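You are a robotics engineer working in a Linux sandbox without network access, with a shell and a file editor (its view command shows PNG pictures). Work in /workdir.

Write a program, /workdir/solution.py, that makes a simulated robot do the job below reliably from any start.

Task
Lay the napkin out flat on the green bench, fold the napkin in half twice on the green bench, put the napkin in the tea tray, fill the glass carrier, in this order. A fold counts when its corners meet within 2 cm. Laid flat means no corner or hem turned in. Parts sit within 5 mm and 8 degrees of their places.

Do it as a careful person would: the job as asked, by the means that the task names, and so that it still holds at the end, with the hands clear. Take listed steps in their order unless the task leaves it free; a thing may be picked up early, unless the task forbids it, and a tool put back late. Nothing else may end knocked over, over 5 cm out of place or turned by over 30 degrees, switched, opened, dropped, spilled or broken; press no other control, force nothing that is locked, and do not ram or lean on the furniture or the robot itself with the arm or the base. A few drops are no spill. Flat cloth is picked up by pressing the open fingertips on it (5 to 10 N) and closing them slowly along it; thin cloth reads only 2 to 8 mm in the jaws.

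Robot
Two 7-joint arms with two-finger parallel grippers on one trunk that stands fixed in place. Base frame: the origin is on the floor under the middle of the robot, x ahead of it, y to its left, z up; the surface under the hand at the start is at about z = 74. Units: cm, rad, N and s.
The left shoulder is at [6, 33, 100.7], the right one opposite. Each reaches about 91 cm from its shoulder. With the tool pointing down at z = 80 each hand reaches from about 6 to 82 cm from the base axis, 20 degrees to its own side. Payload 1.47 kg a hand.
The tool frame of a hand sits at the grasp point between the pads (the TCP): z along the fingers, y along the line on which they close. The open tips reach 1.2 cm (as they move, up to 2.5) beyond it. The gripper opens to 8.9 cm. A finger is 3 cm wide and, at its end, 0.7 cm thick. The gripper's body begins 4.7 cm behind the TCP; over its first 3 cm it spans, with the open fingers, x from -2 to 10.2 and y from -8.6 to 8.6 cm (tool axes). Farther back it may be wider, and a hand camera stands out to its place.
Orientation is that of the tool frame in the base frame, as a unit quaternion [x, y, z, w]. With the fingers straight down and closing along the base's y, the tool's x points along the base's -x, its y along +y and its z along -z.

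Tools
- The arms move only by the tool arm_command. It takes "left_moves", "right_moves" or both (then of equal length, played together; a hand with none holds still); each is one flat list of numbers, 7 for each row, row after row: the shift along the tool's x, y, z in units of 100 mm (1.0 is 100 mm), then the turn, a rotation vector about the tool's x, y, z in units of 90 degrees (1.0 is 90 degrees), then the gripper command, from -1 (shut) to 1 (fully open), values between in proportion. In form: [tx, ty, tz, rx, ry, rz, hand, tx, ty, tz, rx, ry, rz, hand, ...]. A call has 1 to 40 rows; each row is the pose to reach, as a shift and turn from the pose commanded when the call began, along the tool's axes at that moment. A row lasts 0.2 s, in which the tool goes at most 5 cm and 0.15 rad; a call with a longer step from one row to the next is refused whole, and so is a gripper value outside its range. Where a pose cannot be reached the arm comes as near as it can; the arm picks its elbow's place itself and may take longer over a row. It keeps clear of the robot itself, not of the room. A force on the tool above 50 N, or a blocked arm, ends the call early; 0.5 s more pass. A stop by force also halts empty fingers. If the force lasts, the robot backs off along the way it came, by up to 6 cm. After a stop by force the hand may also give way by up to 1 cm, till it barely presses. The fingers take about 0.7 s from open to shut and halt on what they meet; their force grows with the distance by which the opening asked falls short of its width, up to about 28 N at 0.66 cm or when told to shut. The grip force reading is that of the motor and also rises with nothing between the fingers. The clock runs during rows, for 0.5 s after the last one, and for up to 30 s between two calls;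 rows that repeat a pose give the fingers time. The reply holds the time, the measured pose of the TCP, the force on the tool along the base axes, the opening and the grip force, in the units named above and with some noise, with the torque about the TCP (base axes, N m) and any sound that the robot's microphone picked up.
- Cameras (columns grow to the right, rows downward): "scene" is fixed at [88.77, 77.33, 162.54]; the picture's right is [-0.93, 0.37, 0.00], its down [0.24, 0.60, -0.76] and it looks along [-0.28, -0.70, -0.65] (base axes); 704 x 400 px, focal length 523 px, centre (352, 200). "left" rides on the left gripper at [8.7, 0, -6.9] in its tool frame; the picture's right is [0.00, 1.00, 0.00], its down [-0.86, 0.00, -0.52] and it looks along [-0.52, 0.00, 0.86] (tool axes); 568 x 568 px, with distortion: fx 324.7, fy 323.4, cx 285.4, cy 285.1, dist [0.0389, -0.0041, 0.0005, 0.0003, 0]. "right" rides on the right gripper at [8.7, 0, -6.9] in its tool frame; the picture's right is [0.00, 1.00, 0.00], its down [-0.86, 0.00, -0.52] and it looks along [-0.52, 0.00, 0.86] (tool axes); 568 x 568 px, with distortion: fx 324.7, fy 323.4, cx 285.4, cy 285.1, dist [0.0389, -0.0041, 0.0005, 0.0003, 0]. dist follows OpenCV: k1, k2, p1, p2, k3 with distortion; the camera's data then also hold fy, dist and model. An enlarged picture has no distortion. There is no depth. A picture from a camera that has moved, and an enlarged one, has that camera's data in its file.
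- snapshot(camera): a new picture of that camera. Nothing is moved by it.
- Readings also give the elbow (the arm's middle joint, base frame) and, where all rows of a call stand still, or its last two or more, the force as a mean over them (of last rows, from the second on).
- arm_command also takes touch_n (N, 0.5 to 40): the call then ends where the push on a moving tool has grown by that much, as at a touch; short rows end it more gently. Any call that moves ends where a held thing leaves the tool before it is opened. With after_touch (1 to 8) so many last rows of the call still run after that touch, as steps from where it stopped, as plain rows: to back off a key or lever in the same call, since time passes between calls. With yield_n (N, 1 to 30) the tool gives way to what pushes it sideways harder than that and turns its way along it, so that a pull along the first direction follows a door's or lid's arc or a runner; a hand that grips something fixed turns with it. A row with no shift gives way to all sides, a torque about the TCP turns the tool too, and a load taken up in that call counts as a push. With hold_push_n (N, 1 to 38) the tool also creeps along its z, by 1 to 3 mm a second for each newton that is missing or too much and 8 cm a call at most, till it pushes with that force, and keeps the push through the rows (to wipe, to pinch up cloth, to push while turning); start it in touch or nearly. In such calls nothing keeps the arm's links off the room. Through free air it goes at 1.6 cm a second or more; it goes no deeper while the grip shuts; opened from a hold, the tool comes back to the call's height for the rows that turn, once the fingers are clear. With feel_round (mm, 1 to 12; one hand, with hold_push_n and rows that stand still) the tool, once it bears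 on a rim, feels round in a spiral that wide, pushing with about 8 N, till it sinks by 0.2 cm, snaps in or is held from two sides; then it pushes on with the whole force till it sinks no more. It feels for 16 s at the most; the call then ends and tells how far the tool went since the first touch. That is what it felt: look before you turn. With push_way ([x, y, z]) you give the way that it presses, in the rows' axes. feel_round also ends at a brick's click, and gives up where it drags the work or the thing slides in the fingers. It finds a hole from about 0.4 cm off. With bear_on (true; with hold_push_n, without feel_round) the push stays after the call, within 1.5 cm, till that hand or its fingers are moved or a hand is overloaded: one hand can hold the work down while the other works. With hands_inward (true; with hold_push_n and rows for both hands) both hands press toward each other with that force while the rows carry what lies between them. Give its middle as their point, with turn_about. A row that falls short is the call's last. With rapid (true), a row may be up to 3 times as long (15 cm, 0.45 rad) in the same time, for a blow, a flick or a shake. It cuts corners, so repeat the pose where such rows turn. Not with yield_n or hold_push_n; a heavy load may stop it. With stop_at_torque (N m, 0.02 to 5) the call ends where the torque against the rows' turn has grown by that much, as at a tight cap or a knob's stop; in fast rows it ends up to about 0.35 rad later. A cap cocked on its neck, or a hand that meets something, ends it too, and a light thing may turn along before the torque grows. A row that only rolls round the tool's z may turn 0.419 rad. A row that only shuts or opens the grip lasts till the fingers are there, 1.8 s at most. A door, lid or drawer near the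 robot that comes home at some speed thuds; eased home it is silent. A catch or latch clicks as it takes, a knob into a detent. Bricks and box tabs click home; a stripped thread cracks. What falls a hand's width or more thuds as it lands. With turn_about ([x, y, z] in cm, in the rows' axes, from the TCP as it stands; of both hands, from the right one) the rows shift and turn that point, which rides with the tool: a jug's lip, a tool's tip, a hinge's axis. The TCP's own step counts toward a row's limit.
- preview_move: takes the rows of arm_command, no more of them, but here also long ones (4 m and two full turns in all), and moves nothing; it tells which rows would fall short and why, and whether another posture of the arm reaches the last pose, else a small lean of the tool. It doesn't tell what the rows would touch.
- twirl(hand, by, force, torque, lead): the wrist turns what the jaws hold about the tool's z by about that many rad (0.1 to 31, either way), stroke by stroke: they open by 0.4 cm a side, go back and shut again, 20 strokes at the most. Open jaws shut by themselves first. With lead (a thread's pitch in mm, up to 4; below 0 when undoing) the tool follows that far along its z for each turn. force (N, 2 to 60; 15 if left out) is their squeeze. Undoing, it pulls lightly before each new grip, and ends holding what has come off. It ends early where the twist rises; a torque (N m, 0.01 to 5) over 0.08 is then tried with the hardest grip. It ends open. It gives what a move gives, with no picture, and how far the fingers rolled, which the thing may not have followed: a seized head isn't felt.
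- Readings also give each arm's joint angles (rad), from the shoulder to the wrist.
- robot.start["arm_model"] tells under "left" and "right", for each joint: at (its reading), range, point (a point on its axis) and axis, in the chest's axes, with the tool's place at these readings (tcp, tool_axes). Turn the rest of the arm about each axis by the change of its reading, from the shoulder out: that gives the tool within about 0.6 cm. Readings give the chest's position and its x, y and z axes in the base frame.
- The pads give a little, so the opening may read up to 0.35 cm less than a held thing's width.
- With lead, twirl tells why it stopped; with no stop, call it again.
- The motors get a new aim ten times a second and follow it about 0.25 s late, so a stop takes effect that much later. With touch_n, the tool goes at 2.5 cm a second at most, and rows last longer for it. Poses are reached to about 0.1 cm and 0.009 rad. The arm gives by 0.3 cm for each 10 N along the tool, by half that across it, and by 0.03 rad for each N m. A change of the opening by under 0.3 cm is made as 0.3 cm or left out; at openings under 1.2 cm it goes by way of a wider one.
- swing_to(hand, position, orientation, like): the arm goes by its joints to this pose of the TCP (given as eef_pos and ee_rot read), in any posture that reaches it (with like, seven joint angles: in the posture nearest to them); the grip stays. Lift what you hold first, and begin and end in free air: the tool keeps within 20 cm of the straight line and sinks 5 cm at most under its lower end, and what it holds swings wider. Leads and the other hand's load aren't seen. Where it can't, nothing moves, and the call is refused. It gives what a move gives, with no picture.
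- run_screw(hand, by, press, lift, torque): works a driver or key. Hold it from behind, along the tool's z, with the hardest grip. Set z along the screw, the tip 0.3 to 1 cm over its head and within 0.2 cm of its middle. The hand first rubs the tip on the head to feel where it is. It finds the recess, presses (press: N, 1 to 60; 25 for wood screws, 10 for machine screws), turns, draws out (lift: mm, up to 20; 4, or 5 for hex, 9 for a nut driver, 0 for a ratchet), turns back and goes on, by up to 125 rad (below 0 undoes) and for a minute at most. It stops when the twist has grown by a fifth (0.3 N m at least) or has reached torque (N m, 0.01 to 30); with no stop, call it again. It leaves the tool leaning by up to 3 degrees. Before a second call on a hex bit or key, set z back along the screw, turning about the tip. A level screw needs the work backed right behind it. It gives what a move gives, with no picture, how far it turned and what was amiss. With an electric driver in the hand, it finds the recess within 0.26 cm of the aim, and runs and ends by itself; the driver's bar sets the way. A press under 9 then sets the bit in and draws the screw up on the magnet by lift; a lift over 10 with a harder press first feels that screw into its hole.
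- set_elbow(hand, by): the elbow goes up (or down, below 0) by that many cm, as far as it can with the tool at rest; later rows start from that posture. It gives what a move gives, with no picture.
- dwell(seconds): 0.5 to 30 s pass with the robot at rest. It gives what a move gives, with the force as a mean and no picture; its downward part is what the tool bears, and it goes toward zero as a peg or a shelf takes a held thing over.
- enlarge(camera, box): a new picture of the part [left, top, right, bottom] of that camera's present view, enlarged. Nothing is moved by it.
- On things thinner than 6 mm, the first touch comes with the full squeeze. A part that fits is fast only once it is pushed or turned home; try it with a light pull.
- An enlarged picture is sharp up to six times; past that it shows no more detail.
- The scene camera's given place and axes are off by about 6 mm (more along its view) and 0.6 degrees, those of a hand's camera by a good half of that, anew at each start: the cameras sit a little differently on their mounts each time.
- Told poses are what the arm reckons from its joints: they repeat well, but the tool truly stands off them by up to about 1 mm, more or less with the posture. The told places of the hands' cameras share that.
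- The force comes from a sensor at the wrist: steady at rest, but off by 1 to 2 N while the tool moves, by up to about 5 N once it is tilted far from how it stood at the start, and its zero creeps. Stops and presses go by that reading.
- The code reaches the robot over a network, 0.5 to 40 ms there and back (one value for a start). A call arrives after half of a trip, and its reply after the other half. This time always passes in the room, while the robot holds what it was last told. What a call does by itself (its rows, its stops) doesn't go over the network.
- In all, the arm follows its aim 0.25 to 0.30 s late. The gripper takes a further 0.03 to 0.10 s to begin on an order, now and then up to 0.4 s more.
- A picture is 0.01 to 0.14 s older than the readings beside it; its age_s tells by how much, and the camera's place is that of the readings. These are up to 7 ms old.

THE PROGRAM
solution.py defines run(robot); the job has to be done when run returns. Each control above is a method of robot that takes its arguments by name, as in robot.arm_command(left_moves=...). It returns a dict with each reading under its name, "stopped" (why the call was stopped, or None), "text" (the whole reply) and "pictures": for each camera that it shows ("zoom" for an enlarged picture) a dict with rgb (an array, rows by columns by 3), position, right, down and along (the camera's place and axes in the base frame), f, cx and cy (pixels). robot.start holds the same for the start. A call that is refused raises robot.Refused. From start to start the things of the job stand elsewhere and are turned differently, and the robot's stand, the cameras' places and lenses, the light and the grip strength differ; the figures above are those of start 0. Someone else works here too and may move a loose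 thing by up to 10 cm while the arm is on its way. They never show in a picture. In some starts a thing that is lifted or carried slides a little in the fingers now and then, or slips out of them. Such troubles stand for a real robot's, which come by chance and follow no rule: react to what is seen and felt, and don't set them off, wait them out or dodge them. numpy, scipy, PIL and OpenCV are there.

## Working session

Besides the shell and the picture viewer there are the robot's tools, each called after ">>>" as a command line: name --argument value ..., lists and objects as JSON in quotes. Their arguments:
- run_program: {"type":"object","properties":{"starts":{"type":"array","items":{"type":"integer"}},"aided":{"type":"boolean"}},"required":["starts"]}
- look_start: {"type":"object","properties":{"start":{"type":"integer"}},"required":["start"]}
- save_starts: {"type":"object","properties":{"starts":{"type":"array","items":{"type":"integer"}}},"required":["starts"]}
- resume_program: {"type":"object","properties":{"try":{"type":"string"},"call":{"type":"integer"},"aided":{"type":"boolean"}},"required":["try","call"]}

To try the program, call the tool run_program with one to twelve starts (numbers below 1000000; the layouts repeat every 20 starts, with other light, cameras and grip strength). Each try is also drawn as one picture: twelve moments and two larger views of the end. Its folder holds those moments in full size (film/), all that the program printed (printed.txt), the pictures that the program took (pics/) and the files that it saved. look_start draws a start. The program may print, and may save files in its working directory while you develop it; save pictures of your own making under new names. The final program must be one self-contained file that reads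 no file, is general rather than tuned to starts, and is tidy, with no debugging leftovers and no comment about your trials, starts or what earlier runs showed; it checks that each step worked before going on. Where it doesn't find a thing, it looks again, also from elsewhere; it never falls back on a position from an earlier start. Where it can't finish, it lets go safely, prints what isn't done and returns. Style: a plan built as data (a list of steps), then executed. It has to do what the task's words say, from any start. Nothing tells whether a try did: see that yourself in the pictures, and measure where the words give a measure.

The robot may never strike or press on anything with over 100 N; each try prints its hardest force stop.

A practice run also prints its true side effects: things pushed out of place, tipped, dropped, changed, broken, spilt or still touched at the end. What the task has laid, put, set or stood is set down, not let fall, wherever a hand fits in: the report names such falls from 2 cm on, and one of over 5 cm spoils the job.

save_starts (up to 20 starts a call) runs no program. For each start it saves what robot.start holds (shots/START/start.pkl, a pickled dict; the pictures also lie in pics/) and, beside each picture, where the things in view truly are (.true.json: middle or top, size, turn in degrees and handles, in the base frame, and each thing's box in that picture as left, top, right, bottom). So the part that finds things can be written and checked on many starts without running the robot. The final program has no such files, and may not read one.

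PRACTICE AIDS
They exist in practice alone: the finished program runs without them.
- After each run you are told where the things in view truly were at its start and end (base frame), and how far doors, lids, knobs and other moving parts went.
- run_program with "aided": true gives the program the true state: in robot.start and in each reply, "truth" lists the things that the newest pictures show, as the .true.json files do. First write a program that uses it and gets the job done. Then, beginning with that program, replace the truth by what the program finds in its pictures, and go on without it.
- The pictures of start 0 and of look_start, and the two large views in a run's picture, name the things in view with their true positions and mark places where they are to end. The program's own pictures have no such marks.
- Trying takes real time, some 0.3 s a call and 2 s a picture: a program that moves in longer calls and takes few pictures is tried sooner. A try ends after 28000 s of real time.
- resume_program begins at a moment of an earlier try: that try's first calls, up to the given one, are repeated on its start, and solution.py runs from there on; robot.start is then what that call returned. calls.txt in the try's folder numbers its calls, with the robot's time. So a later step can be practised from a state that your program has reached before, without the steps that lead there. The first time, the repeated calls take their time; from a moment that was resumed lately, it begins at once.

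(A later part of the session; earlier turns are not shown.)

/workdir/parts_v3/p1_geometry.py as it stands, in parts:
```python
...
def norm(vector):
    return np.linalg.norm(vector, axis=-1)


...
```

View /workdir/viz/b.jpg

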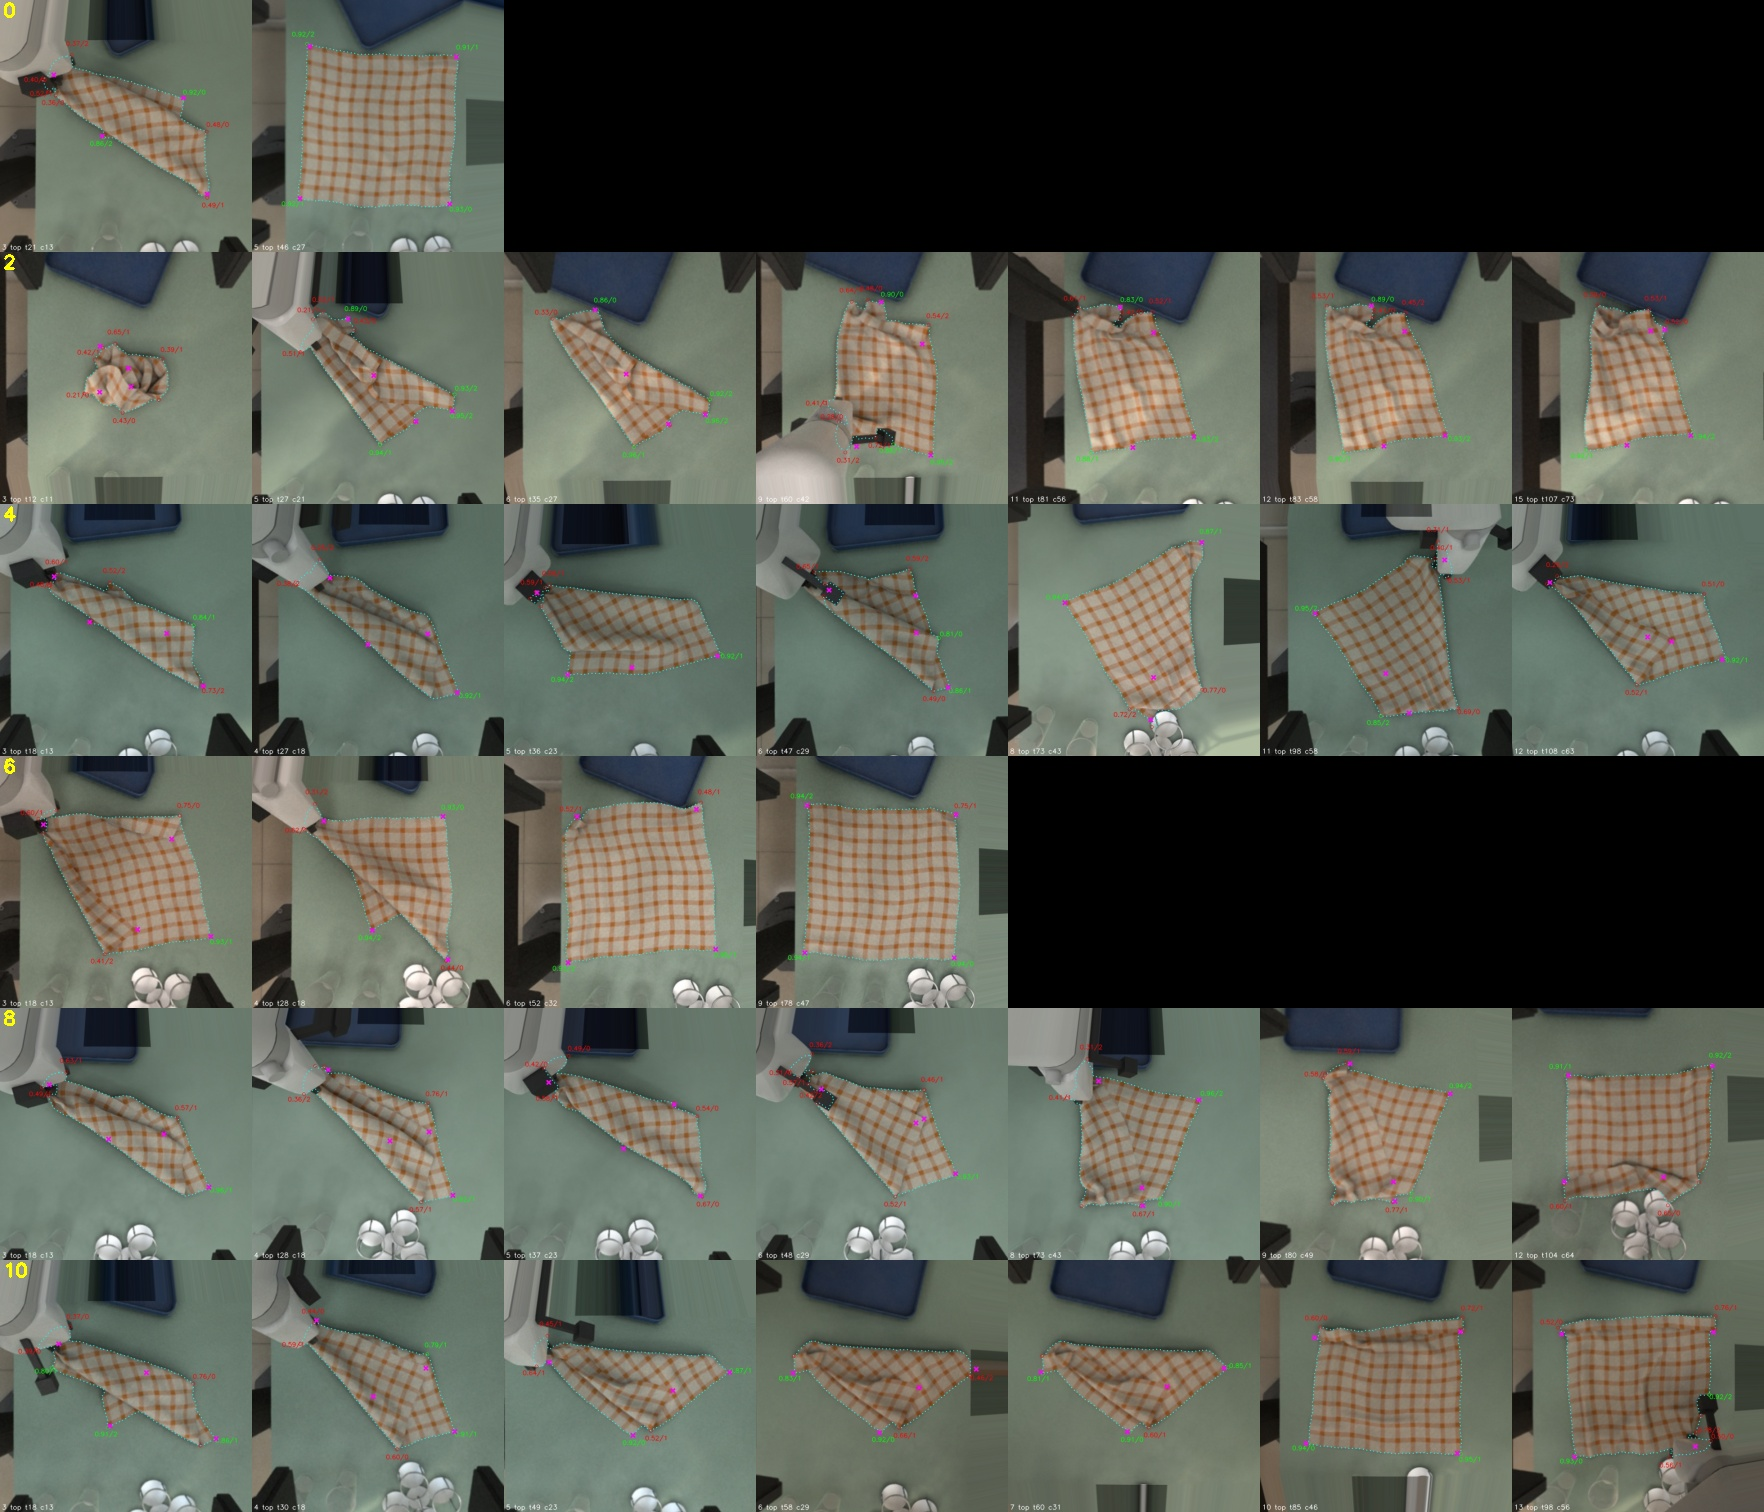

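View /workdir/viz/a.jpg

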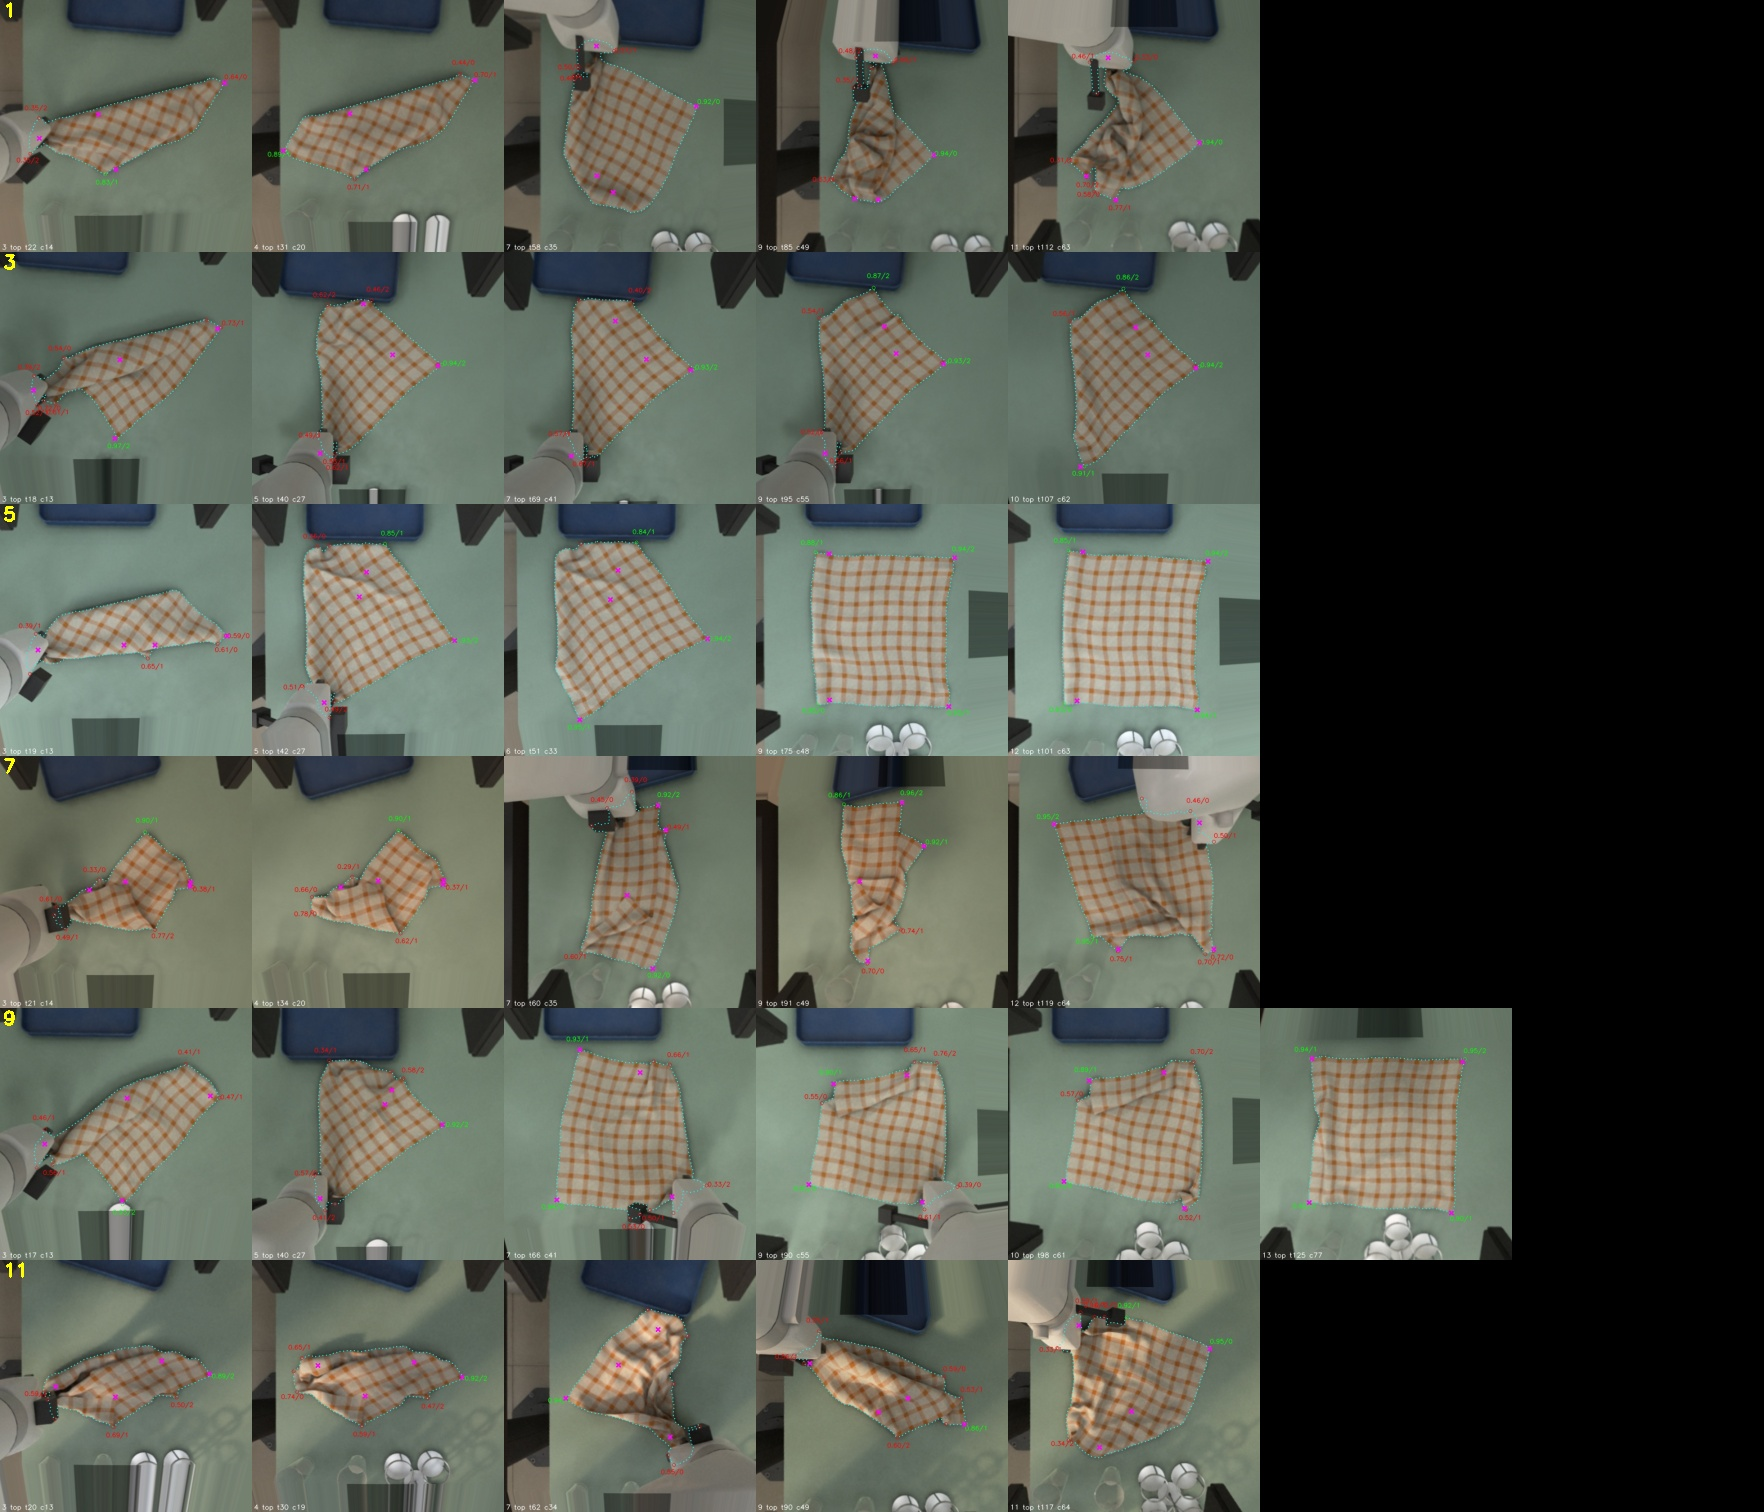

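```bash
cd /workdir && for s in 3 5 10 4 2 9; do echo == $s; grep "holds\|seen\|aim" runs/021_start$s/log.txt | cut -c1-230 | sed 's/whole \(True\|False\) call [0-9]* truth//'; done
```

```text
== 3
4 seen area 202  [[43.4, -18.5, 74.1], [32.5, -25.2, 74.6], [36.4, -17.5, 75.2], [43.2, -22.6, 78.9]] 0.17 81.2
4 holds 30.34 None {left: ([32.91, -25.49], 0.93, 1, [65., 0., 0.], 155)}
6 aim left [-0.36 0.46] [0.91]
18 seen area 500  [[51.3, -4.4, 74.1], [33.2, -15.1, 76.7], [52.4, -21.9, 74.1], [74.1, -28.8, 74.1]] 0.44 79.4
18 holds 25.00 180.0 {left: ([30.71, -10.84], 0.93, 1, [34., 0., -0.], 124), right: ([56.98, -27.18], 0.0, 0, [257., -0., -0.], 167)}
20 aim right [-0.78 -1.21] []
40 seen area 582  [[63.5, -26.9, 74.1], [37.3, -7.4, 74.1], [53.4, -29.3, 74.1], [46.9, -40.6, 75.1]] 0.5 77.4
40 holds 22.54 180.0 {left: ([37.48, -3.38], 0.93, 1, [0., 0., -0.], 90), right: ([37.38, -38.32], 0.0, 0, [188., -0., -0.], 278)}
47 aim right [-0.52 -0.33] []
69 seen area 600  [[64.0, -28.7, 74.2], [37.4, -9.6, 74.1], [54.1, -31.1, 74.1], [47.2, -39.6, 74.1]] 0.52 76.7
69 holds 23.02 180.0 {left: ([37.58, -5.47], 0.93, 1, [0., -0., 0.], 90), right: ([37.56, -38.28], 0.0, 0, [176., -0., 0.], 266)}
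74 aim right [-0.8 -0.23] []
95 seen area 611  [[63.6, -27.5, 74.2], [37.3, -7.6, 74.1], [53.1, -29.8, 74.1], [50.5, -35.8, 74.1]] 0.52 76.9
95 holds 21.02 180.0 {left: ([37.33, -3.48], 0.93, 1, [-0., -0., 0.], 90), right: ([35.99, -36.7], 0.0, 0, [180., -0., -0.], 270)}
107 seen area 623  [[63.9, -26.8, 74.2], [38.3, -4.8, 74.1], [53.2, -29.7, 74.1], [50.5, -35.8, 74.1]] 0.54 77.0
== 5
4 seen area 200  [[48.4, -13.5, 74.1], [37.5, -20.2, 74.6], [41.4, -12.5, 75.2], [48.2, -17.6, 78.9]] 0.17 81.2
4 holds 30.39 None {left: ([37.21, -20.42], 0.93, 1, [65., 0., 0.], 155)}
6 aim left [0.56 0.37] [0.92]
19 seen area 427  [[59.6, -11.1, 74.4], [33.6, -10.0, 77.2], [52.7, -11.1, 74.1], [75.6, -13.1, 74.1]] 0.36 79.4
19 holds 25.71 180.0 {left: ([30.93, -6.51], 0.93, 1, [34., 0., -0.], 124), right: ([56.55, -21.85], 0.0, 0, [261., -0., -0.], 171)}
22 aim right [-0.27 -0.91] []
42 seen area 819  [[66.8, -15.6, 74.1], [37.8, -1.8, 74.1], [45.6, -25.3, 74.1], [47.2, -30.8, 74.1]] 0.7 76.5
42 holds 14.64 0.0 {left: ([66.83, -15.73], 0.93, 2, [145., 17., -12.], 55), right: ([51.3, -37.16], 0.85, 1, [266., -0., -0.], 356)}
51 seen area 852  [[67.0, -15.6, 74.1], [38.6, 2.4, 74.1], [45.4, -24.3, 74.1], [47.1, -30.8, 74.1]] 0.74 76.4
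51 holds 2.03 0.0 {left: ([38.63, 2.44], 0.95, 1, [61., 0., 0.], 151), right: ([67.01, -15.69], 0.94, 2, [242., -0., -0.], 332)}
54 aim left [0.03 0.08] [0.93]
54 aim right [-0.03 0.11] [0.97]
75 seen area 1002  [[67.1, -30.7, 74.1], [65.8, 2.4, 74.3], [39.3, 0.9, 74.1], [39.2, -31.6, 74.1]] 0.87 75.4
75 holds 1.12 0.0 {left: ([65.81, 2.57], 0.93, 1, [1., 0., 0.], 91), right: ([66.81, -30.76], 0.94, 2, [184., -0., -0.], 274)}
78 aim left [0.15 -0.05] [0.93]
78 aim right [0.28 0.09] [0.97]
101 seen area 999  [[67.6, -31.3, 74.1], [65.2, 1.7, 74.1], [38.5, -0.3, 74.1], [39.8, -33.4, 74.1]] 0.89 75.4
== 10
3 seen area 201  [[48.4, -13.5, 74.1], [37.5, -20.2, 74.6], [41.4, -12.5, 75.2], [48.2, -17.6, 78.9]] 0.17 81.2
3 holds 30.39 None {right: ([37.92, -20.28], 0.94, 1, [245., -0., -0.], 155)}
6 aim right [0.6 0.34] [0.29]
18 seen area 404  [[45.9, -8.1, 74.1], [34.5, -26.3, 75.6], [54.0, -19.9, 74.1], [69.5, -5.2, 74.2]] 0.34 79.6
18 holds 25.31 180.0 {left: ([55.83, -9.24], 0.0, 0, [120., -0., 0.], 210), right: ([29.46, -25.27], 0.94, 1, [254., 0., 0.], 164)}
30 seen area 474  [[47.4, -10.8, 74.1], [34.8, -27.7, 76.5], [59.1, -17.1, 75.7], [65.5, -3.0, 74.2]] 0.42 79.7
30 holds 31.27 0.0 {left: ([65.54, -3.04], 0.91, 1, [159., -0., 0.], 69), right: ([42.92, -24.8], 0.0, 0, [279., 0., -0.], 189)}
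49 seen area 497  [[62.0, -17.7, 75.5], [34.5, -24.0, 75.9], [53.1, -7.8, 74.1], [74.6, -21.8, 74.1]] 0.43 79.5
49 holds 16.92 0.0 {left: ([52.82, -7.85], 0.92, 0, [124., -0., 0.], 34), right: ([74.27, -21.81], 0.87, 1, [137., -0., 0.], 47)}
58 seen area 482  [[61.7, -17.7, 75.4], [33.7, -20.9, 74.1], [52.9, -7.7, 74.1], [74.4, -21.8, 74.1]] 0.43 77.4
60 seen area 487  [[61.7, -17.7, 75.4], [33.7, -20.9, 74.1], [52.9, -7.7, 74.1], [74.4, -21.8, 74.1]] 0.43 77.4
60 holds 11.22 180.0 {left: ([53.46, -7.69], 0.91, 0, [124., -0., 0.], 34), right: ([34.08, -20.58], 0.81, 1, [178., -0., 0.], 88)}
64 aim left [-0.57 -0.09] [0.89]
64 aim right [-0.35 -0.29] [0.78]
85 seen area 913  [[65.6, -26.0, 74.3], [33.2, -24.7, 74.1], [31.3, -1.2, 74.3], [64.9, 1.0, 74.1]] 0.81 77.8
85 holds 2.87 180.0 {left: ([65.64, 1.2], 0.95, 1, [90., -0., 0.], 0), right: ([31.87, -1.08], 0.94, 0, [99., -0., 0.], 189)}
91 aim left [-0.8 -0.15] [0.95]
91 aim right [-0.61 -0.16] [0.96]
98 seen area 930  [[65.3, -24.4, 74.2], [31.6, -24.0, 76.1], [34.5, 3.3, 74.6], [61.3, 1.0, 74.1]] 0.82 77.2
98 holds 11.78 180.0 {left: ([64.85, 1.05], 0.95, 1, [90., -0., -0.], 0), right: ([34.69, 3.05], 0.93, 0, [170., -0., 0.], 80)}
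100 aim right [-0.43 0.1] [0.89]
122 seen area 1112  [[65.5, 1.5, 74.1], [63.8, -32.5, 74.2], [30.9, -31.4, 74.2], [31.9, 1.9, 74.1]] 0.98 75.1
== 4
3 seen area 200  [[48.4, -23.6, 74.1], [37.5, -30.2, 74.6], [41.4, -22.6, 75.2], [48.2, -27.6, 78.9]] 0.17 81.2
3 holds 30.29 None {right: ([37.43, -30.4], 0.94, 1, [65., 0., 0.], 155)}
6 aim right [0.13 0.17] [0.93]
18 seen area 323  [[42.2, -26.9, 74.1], [34.3, -37.0, 76.7], [59.3, -24.4, 75.1], [67.4, -12.7, 74.4]] 0.29 79.8
18 holds 25.56 0.0 {left: ([65.33, -26.25], 0.84, 1, [111., 12., -33.], 21), right: ([29.29, -35.98], 0.94, 1, [74., 0., 0.], 164)}
27 seen area 403  [[44.6, -22.8, 74.1], [36.2, -37.6, 76.7], [57.9, -25.2, 75.2], [64.5, -12.1, 74.2]] 0.34 79.4
27 holds 23.54 180.0 {left: ([52.81, -15.49], 0.0, 0, [128., -0., 0.], 218), right: ([33.23, -41.56], 0.94, 1, [144., -0., -0.], 234)}
36 seen area 589  [[40.7, -18.4, 74.1], [33.9, -36.6, 76.6], [55.0, -20.0, 74.1], [74.0, -22.6, 74.2]] 0.51 79.4
36 holds 26.95 180.0 {left: ([58.25, -18.55], 0.0, 0, [90., 0., -14.], 0), right: ([30.21, -33.29], 0.94, 1, [44., 0., -0.], 134)}
47 seen area 378  [[56.1, -34.4, 74.5], [36.9, -35.6, 76.6], [56.3, -26.1, 74.1], [63.4, -14.0, 74.1]] 0.36 79.2
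47 holds 14.22 0.0 {left: ([61.3, -24.94], 0.81, 0, [3., 35., 2.], 273), right: ([39.47, -39.78], 0.94, 1, [214., -0., -0.], 304)}
50 aim left [0.72 0.03] []
73 seen area 727  [[35.1, -27.2, 74.1], [65.5, -40.6, 74.1], [54.8, -10.6, 74.1], [54.2, -1.2, 74.2]] 0.64 76.9
73 holds 22.54 0.0 {left: ([65.63, -7.85], 0.77, 0, [165., 7., -2.], 75), right: ([65.56, -40.92], 0.87, 1, [179., -0., 0.], 269)}
77 aim left [-0.2 0.09] [0.86]
77 aim right [0.15 0.23] [0.87]
98 seen area 724  [[30.7, -28.2, 74.1], [59.5, -40.0, 74.1], [46.4, -14.8, 74.1], [51.6, -6.0, 74.3]] 0.62 77.2
98 holds 23.40 0.0 {left: ([62.46, -6.98], 0.69, 0, [165., -0., 0.], 75), right: ([59.93, -44.24], 0.87, 1, [180., -0., -0.], 270)}
108 seen area 535  [[61.2, -23.1, 74.1], [34.2, -36.2, 76.7], [55.9, -24.1, 74.1], [72.5, -19.1, 74.4]] 0.47 80.3
== 2
4 seen area 199  [[48.4, -13.5, 74.1], [37.5, -20.2, 74.6], [41.4, -12.5, 75.2], [48.2, -17.6, 78.9]] 0.17 81.2
4 holds 30.37 None {right: ([37.89, -20.24], 0.93, 1, [245., -0., -0.], 155)}
6 aim right [-0.32 -0.37] [0.67]
12 seen area 193  [[48.4, -13.6, 74.1], [41.5, -22.6, 74.1], [41.4, -12.4, 75.2], [47.8, -17.7, 78.9]] 0.17 81.0
12 holds 47.29 None {right: ([38.08, -12.07], 0.21, 0, [303., 0., -0.], 213)}
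15 aim right [-0.05 -0.06] [0.35]
27 seen area 409  [[67.2, -10.8, 74.1], [59.1, -8.5, 74.3], [44.0, -31.3, 74.1], [49.7, -18.7, 76.4]] 0.36 80.3
27 holds 12.88 188.0 {left: ([51.09, -3.3], 0.94, 1, [59., 0., 0.], 149), right: ([43.85, -31.42], 0.89, 0, [162., -0., 0.], 252)}
35 seen area 432  [[66.0, -11.2, 74.1], [57.8, -9.1, 74.3], [41.5, -34.5, 74.1], [48.4, -20.2, 76.3]] 0.39 76.6
35 holds 20.65 188.0 {left: ([50.13, -4.], 0.96, 1, [145., -0., 0.], 55), right: ([31.7, -31.68], 0.0, 0, [152., -0., 0.], 242)}
40 aim left [-0.75 -0.02] [0.96]
40 aim right [-0.51 0.1] []
60 seen area 626  [[58.5, 3.1, 74.1], [42.0, 1.2, 74.2], [47.5, -30.9, 74.1], [56.6, -21.6, 74.1]] 0.56 76.9
60 holds 5.98 188.0 {left: ([35.57, -0.06], 0.96, 1, [188., -7., -1.], 98), right: ([47.93, -30.51], 0.9, 0, [166., -0., 0.], 256)}
62 aim right [-0.29 -0.48] [0.92]
81 seen area 642  [[54.1, -6.4, 74.1], [40.5, -4.0, 74.2], [37.7, -35.2, 74.3], [45.1, -29.5, 74.2]] 0.58 76.8
83 seen area 641  [[54.1, -6.4, 74.1], [40.5, -4.0, 74.2], [37.7, -35.2, 74.3], [45.1, -29.5, 74.2]] 0.58 76.8
83 holds 5.70 188.0 {left: ([31.42, -2.51], 0.9, 1, [170., -0., 0.], 80), right: ([37.84, -34.99], 0.89, 0, [194., -0., -0.], 284)}
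85 aim left [-0.63 -0.17] [0.89]
85 aim right [-0.05 -0.38] [0.92]
107 seen area 561  [[54.2, -6.9, 74.1], [40.0, -4.7, 74.1], [48.4, -30.4, 74.1], [45.3, -30.1, 74.3]] 0.49 77.1
109 seen area 556  [[54.2, -6.9, 74.1], [40.0, -4.7, 74.1], [48.4, -30.4, 74.1], [45.3, -30.1, 74.3]] 0.49 77.1
== 9
2 seen area 202  [[43.4, -23.5, 74.1], [32.5, -30.2, 74.6], [36.4, -22.5, 75.2], [43.2, -27.6, 78.9]] 0.17 81.2
2 holds 30.69 None {left: ([32.56, -30.09], 0.93, 1, [64., -3., -6.], 154)}
6 aim left [-0.02 -0.23] [0.92]
17 seen area 583  [[51.1, -5.5, 74.1], [33.9, -18.1, 76.6], [52.2, -28.3, 74.1], [70.7, -28.8, 74.1]] 0.5 79.6
17 holds 24.71 180.0 {left: ([30.93, -14.33], 0.93, 1, [34., 0., -0.], 124), right: ([57.44, -32.96], 0.0, 0, [252., -0., -0.], 342)}
20 aim right [-0.72 -2.08] []
40 seen area 564  [[65.2, -30.5, 74.1], [38.0, -14.1, 74.1], [52.4, -35.0, 74.3], [53.9, -38.2, 74.1]] 0.48 77.5
40 holds 27.16 0.0 {left: ([37.53, -10.1], 0.93, 1, [0., 0., -0.], 90), right: ([56.81, -40.03], 0.0, 0, [325., 0., -0.], 235)}
46 aim right [0.09 -0.03] []
66 seen area 892  [[50.6, -37.6, 74.1], [57.7, -10.0, 74.8], [32.1, -9.3, 74.1], [37.2, -42.7, 74.1]] 0.78 76.3
66 holds 5.63 0.0 {left: ([57.13, -5.82], 0.93, 1, [0., 0., -0.], 90), right: ([57.24, -39.41], 0.66, 1, [171., -0., 0.], 261)}
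70 aim right [0.15 0.03] [0.83]
90 seen area 777  [[54.1, -38.6, 75.0], [57.5, -10.4, 74.8], [32.3, -14.3, 74.1], [37.8, -36.7, 74.1]] 0.67 76.7
90 holds 8.59 180.0 {left: ([56.88, -6.34], 0.93, 1, [0., 0., -0.], 90), right: ([32.64, -14.31], 0.93, 0, [103., -0., 0.], 193)}
98 seen area 784  [[54.4, -38.5, 75.0], [59.0, -8.3, 74.1], [32.2, -14.3, 74.1], [37.8, -36.7, 74.1]] 0.69 76.6
98 holds 12.56 180.0 {left: ([32.68, -14.27], 0.93, 0, [103., -0., 0.], 193), right: ([38.01, -37.11], 0.89, 1, [87., 0., 0.], 177)}
101 aim left [-0.34 -0.26] [0.95]
101 aim right [-0.3 0.3] [0.92]
125 seen area 1065  [[65.2, -39.4, 74.4], [62.7, -5.8, 74.3], [31.1, -8.1, 74.1], [31.7, -40.1, 74.1]] 0.93 76.8
```

```bash
cd /workdir && grep -n "" runs/021_start0/moves.txt | sed -n 14,26p | cut -c1-230; cat > dev/chain.py <<'E'
import numpy as np, math, itertools
H=1.675
def rows(start,stops):
    """stops: (x,z,step,minrows) -> samples at 0.2 s"""
    out=[np.array(start,float)]
    for x,z,step,*m in stops:
        g=np.array([x,z],float); a=out[-1]; n=max(m[0] if m else 1,math.ceil(np.linalg.norm(g-a)/step))
        out+=[a+(g-a)*(k+1)/n for k in range(n)]
    return np.array(out)
def simulate(trajs,N=18,drag=0.0,bend=2.0,mu=0.6,curl=0.0,T=4.0,dt=4e-4,keep=None,damp=0.3):
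    B=len(trajs); t=np.arange(0,T,dt)
    hand=np.stack([np.stack([np.interp(t,np.arange(len(r))*0.2,r[:,k]) for k in (0,1)],-1) for r in trajs],1)
    from scipy.ndimage import gaussian_filter1d
    hand=gaussian_filter1d(np.concatenate([np.repeat(hand[:1],600,0),hand]),0.07/dt,axis=0,mode='nearest')
    drag,bend,curl=(np.broadcast_to(np.array(v,float),(B,))[:,None] for v in (drag,bend,curl))
    rest=np.zeros((B,N-1)); rest[:,-2:]=np.radians(curl)/2
    ang=-np.pi/2+np.concatenate([np.zeros((B,1)),np.cumsum(rest,1)],1)
    p=hand[0][:,None]+np.concatenate([np.zeros((B,1,2)),np.cumsum(H*np.stack([np.cos(ang),np.sin(ang)],-1),1)],1); v=np.zeros_like(p)
    K=981*bend**3/H/H   # per node mass: EI/(m) = g c^3 /H ; hinge stiffness EI/H
    touch=np.full((B,4),np.nan); film=[]
    for i in range(len(hand)):
        e=p[:,1:]-p[:,:-1]; L=np.linalg.norm(e,axis=-1,keepdims=True); u=e/L; n=np.stack([-u[...,1],u[...,0]],-1)
        dv=v[:,1:]-v[:,:-1]
        f=(1.2e6*(L-H)+150*(dv*u).sum(-1,keepdims=True))*u
        a=np.zeros_like(p); a[:,:-1]+=f; a[:,1:]-=f; a[...,1]-=981
        th=np.arctan2(u[:,:-1,0]*u[:,1:,1]-u[:,:-1,1]*u[:,1:,0],(u[:,:-1]*u[:,1:]).sum(-1)); w=(dv*n).sum(-1)/H
        rest=np.clip(rest,th-0.52,th+0.52)
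        tq=K*((th-rest)+0.01*(w[:,1:]-w[:,:-1])); s=np.zeros((B,N)); s[:,:-1]+=tq; s[:,1:]-=tq
        g=s[...,None]*n/H; a[:,1:]+=g; a[:,:-1]-=g
        vm=(v[:,1:]+v[:,:-1])/2; vn=(vm*n).sum(-1); d=(-drag*vn*np.abs(vn))[...,None]*n/2; a[:,1:]+=d; a[:,:-1]+=d
        v+=dt*(a-damp*v)
        hit=(p[...,1]+dt*v[...,1]<0); dn=np.where(hit,-p[...,1]/dt-v[...,1],0).clip(0)
        new=hit[:,-3:].any(1)&np.isnan(touch[:,0])
        if new.any():
            back=p[:,-6]-p[:,-3]; touch[new]=np.stack([v[:,-1,0],v[:,-1,1],np.degrees(np.arctan2(back[:,1],-back[:,0])),p[:,-1,0]],-1)[new]
        v[...,1]+=dn; v[...,0]-=np.sign(v[...,0])*np.minimum(np.abs(v[...,0]),mu*dn)
        v[:,0]=(hand[i]-p[:,0])/dt; p=p+dt*v
        if keep is not None and i%250==0: film.append(p.copy())
    return p,touch,film
def draw(film,idx,name):
    import cv2
    ims=[]
    for b in idx:
        im=np.full((260,440,3),255,np.uint8)
        for k,p in enumerate(film):
            c=cv2.applyColorMap(np.uint8([[255*k/len(film)]]),cv2.COLORMAP_JET)[0,0].tolist()
            cv2.polylines(im,[np.int32(np.stack([(p[b,:,0]+8)*5.5,250-p[b,:,1]*5.5],-1))],False,c,1,cv2.LINE_AA)
        cv2.putText(im,str(b),(3,15),0,0.5,(0,0,0)); ims.append(im)
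    ims+=[ims[0]*0]*(-len(ims)%3)
    cv2.imwrite(name,np.vstack([np.hstack(ims[i:i+3]) for i in range(0,len(ims),3)]))
if __name__=='__main__':
    L=30.2
    T={ 'now':rows((14,L+6),[(44,L+1.5,11),(24,L/2+3,11),(6,6,11),(0,4,2.5),(0,.6,1.2)]),
        'now_short':rows((14,L+6),[(32,L+1.5,11),(18,L/2+3,11),(6,6,11),(0,4,2.5),(0,.6,1.2)]),
        'late':rows((14,L+3),[(42,L+3,14),(28,L+1,14),(6,6,13),(0,4,2.5),(0,.6,1.2)]),
        'late_short':rows((4,L+3),[(32,L+3,14),(18,L-1,14),(6,6,13),(0,4,2.5),(0,.6,1.2)]),
        'pause':rows((14,L+3),[(42,L+3,14),(42,L+3,14),(28,L-1,14),(6,6,13),(0,4,2.5),(0,.6,1.2)]),
        'noswing':rows((44,L+1),[(30,L,14),(6,6,13),(0,4,2.5),(0,.6,1.2)])}
    P=list(itertools.product(T,(0,0.03,0.1),(0,-70,-110)))
    p,touch,film=simulate([T[a] for a,_,_ in P],drag=[d for _,d,_ in P],curl=[c for _,_,c in P],bend=1.5,keep=1,T=3.2)
    for k,(q,t,e) in enumerate(zip(P,touch,p)): print(k,q,t.round(),'tip x %.1f'%e[-1,0],'last link',np.degrees(np.arctan2(*(e[-1]-e[-2])[::-1])).round())
    draw(film,[k for k,q in enumerate(P) if q[2]==0 and q[1]<0.05],'/workdir/viz/a.jpg')
E
time python3 dev/chain.py
```

```text
14:18 28.1 real 180 l [ 56.6 -27.   78.7 109.6  11.7 -33.1] w0.2 F[0.5, 0.1, 0.2] J[ 38  60  16  71   7  19 -34] 
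15:19 32.3 real 216 l [ 48.7  -9.4 113.2 180.    5.5  -5.3] w0.2 F[0.3, -0.4, -0.5] J[48 22 -5 62  2 88 44] r [ 48.8 -30.3 113.1 179.8   0.   -0. ] w0.2 F[0.4, 0.0, -0.3] J[ 17  -8 -12  99  -2  89   5] 
16:20 34.4 real 230 l [ 48.7  -6.8 113.3 179.9   5.7  -5.5] w0.2 F[0.5, -2.1, -0.1] J[47 17 -6 70  2 85 42] r [ 48.8 -33.  113.  179.8   0.    0.1] w0.2 F[-0.2, 1.9, 0.0] J[ 16  -9 -14  99  -2  89   2] stopped in row 4 (left hand)
17:21 37.6 real 255 l [ 63.8  -7.9  77.3 180.    7.   -0.1] w0.2 F[0.1, 0.3, 2.4] J[40 57 -6 64  1 53 37] r [ 64.  -31.7  77.2 180.3  -0.    0.1] w0.2 F[0.3, 0.0, -0.2] J[ 11  36 -12 101  10  44  -6] 
18:22 38.3 real 261 l [ 63.9  -8.1  77.2 180.    7.3  -0.2] w0.2 F[-1.1, 1.1, 8.0] J[40 58 -6 63  1 53 37] r [ 64.1 -31.7  76.9 180.3  -0.    0.1] w0.2 F[-0.4, -0.2, 3.3] J[ 11  37 -11 101  10  43  -6] 
19:23 40.5 real 275 l [ 63.8  -4.   76.5 179.9   6.7  -0.1] w5.13 F[0.1, -0.1, 0.6] J[37 53 -6 74  1 48 34] r [ 64.1 -35.8  76.5 180.5   0.1   0.2] w5.08 F[0.2, 0.1, 0.0] J[  7  37 -12 101  10  43 -10] 
20:24 42.4 real 279 l [ 63.7  -3.9  81.2 179.9   6.7  -0. ] w5.08 F[0.1, 0.1, -0.2] J[37 48 -6 73  1 53 33] r [ 64.1 -35.7  81.3 180.3   0.1   0.2] w5.08 F[0.0, 0.2, -0.2] J[  8  32 -12 100   9  49  -9] 
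21:25 44.2 real 281 l [ 63.6  -3.9  94.  179.9   6.7  -0. ] w5.08 F[0.3, 0.4, 0.3] J[37 42 -6 63  0 69 33] r [ 64.1 -35.7  93.9 180.3   0.1   0.2] w5.08 F[0.2, 0.0, -0.2] J[  8  23 -13  92   6  66  -7] 
22:26 46.4 real 285 l [ 38.   15.9 102.  179.9   0.1  -0.1] w5.08 F[0.2, 0.1, 0.0] J[ 35 -23  -6 130  -3  72  30] r [ 42.4 -19.8 109.9 179.9  15.9  -0.2] w8.87 F[0.4, 0.1, 0.2] J[ 21 -30   2 127  -6  68  25] 
0 ('now', 0, 0) [-135. -124.   32.   46.] tip x 28.7 last link 0.0
1 ('now', 0, -70) [-127. -135.   34.   46.] tip x 29.4 last link -0.0
2 ('now', 0, -110) [-130. -128.   33.   46.] tip x 30.0 last link 0.0
3 ('now', 0.03, 0) [-83. -76.  35.  48.] tip x 30.0 last link 0.0
4 ('now', 0.03, -70) [-86. -81.  34.  48.] tip x 30.0 last link -0.0
5 ('now', 0.03, -110) [-86. -80.  34.  48.] tip x 30.0 last link 0.0
6 ('now', 0.1, 0) [ 51. -17. 103.  39.] tip x 26.0 last link 180.0
7 ('now', 0.1, -70) [ 50. -23. 102.  39.] tip x 26.0 last link -180.0
8 ('now', 0.1, -110) [ 51. -24. 102.  39.] tip x 26.0 last link -180.0
9 ('now_short', 0, 0) [120. -31.  93.  31.] tip x 28.2 last link -0.0
10 ('now_short', 0, -70) [ 94. -22.  85.  33.] tip x 28.2 last link 0.0
11 ('now_short', 0, -110) [ 87. -22.  79.  36.] tip x 28.1 last link -0.0
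12 ('now_short', 0.03, 0) [ 87. -40. 101.  28.] tip x 26.6 last link 180.0
13 ('now_short', 0.03, -70) [ 75. -28.  95.  29.] tip x 26.5 last link 180.0
14 ('now_short', 0.03, -110) [ 80. -26.  94.  30.] tip x 26.6 last link -180.0
15 ('now_short', 0.1, 0) [ 52. -42. 107.  25.] tip x 19.4 last link -180.0
16 ('now_short', 0.1, -70) [ 48. -36. 103.  25.] tip x 19.4 last link 180.0
17 ('now_short', 0.1, -110) [ 51. -33. 103.  25.] tip x 19.4 last link -180.0
18 ('late', 0, 0) [-210. -133.   59.   37.] tip x 18.1 last link 0.0
19 ('late', 0, -70) [-194. -127.   55.   37.] tip x 16.6 last link 0.0
20 ('late', 0, -110) [-195. -137.   50.   37.] tip x 12.2 last link 180.0
21 ('late', 0.03, 0) [-117.  -82.   60.   37.] tip x 29.4 last link -0.0
22 ('late', 0.03, -70) [-118.  -81.   56.   37.] tip x 29.9 last link 0.0
23 ('late', 0.03, -110) [-122.  -81.   56.   37.] tip x 29.3 last link -0.0
24 ('late', 0.1, 0) [-68. -56.  60.  37.] tip x 30.0 last link 0.0
25 ('late', 0.1, -70) [-70. -54.  59.  37.] tip x 30.0 last link -0.0
26 ('late', 0.1, -110) [-70. -52.  59.  37.] tip x 30.0 last link -0.0
27 ('late_short', 0, 0) [-187. -141.   48.   30.] tip x 12.9 last link 0.0
28 ('late_short', 0, -70) [-174. -144.   41.   30.] tip x 13.9 last link 0.0
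29 ('late_short', 0, -110) [-190. -152.   39.   30.] tip x 11.4 last link 0.0
30 ('late_short', 0.03, 0) [-115.  -88.   53.   30.] tip x 21.5 last link 0.0
31 ('late_short', 0.03, -70) [-119.  -88.   48.   30.] tip x 23.0 last link 0.0
32 ('late_short', 0.03, -110) [-124.  -90.   48.   30.] tip x 22.9 last link 0.0
33 ('late_short', 0.1, 0) [-69. -57.  53.  30.] tip x 25.6 last link 0.0
34 ('late_short', 0.1, -70) [-68. -58.  51.  30.] tip x 26.2 last link 0.0
35 ('late_short', 0.1, -110) [-68. -59.  51.  30.] tip x 26.0 last link -0.0
36 ('pause', 0, 0) [-255.  -88.   77.   36.] tip x -0.1 last link -0.0
37 ('pause', 0, -70) [-263.  -89.   82.   35.] tip x 2.6 last link -0.0
38 ('pause', 0, -110) [-262.  -79.   85.   35.] tip x -2.2 last link 180.0
39 ('pause', 0.03, 0) [-123.  -49.   71.   37.] tip x 25.8 last link 0.0
40 ('pause', 0.03, -70) [-132.  -48.   71.   37.] tip x 28.3 last link 0.0
41 ('pause', 0.03, -110) [-131.  -48.   71.   37.] tip x 28.2 last link -0.0
42 ('pause', 0.1, 0) [-66. -31.  68.  38.] tip x 30.0 last link -0.0
43 ('pause', 0.1, -70) [-68. -35.  66.  38.] tip x 30.0 last link 0.0
44 ('pause', 0.1, -110) [-68. -35.  67.  38.] tip x 30.0 last link -0.0
45 ('noswing', 0, 0) [-79. -34.  75.  36.] tip x 28.4 last link -0.0
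46 ('noswing', 0, -70) [-86. -43.  72.  36.] tip x 28.1 last link 0.0
47 ('noswing', 0, -110) [-84. -39.  69.  36.] tip x 30.1 last link 0.0
48 ('noswing', 0.03, 0) [-66. -33.  75.  37.] tip x 28.6 last link 0.0
49 ('noswing', 0.03, -70) [-70. -36.  71.  37.] tip x 28.2 last link 0.0
50 ('noswing', 0.03, -110) [-66. -34.  69.  37.] tip x 28.8 last link 0.0
51 ('noswing', 0.1, 0) [-48. -30.  74.  38.] tip x 29.7 last link 0.0
52 ('noswing', 0.1, -70) [-52. -29.  70.  38.] tip x 29.7 last link 0.0
53 ('noswing', 0.1, -110) [-49. -27.  69.  38.] tip x 29.7 last link 0.0
real	0m3.367s
user	0m3.426s
sys	0m0.067s
```

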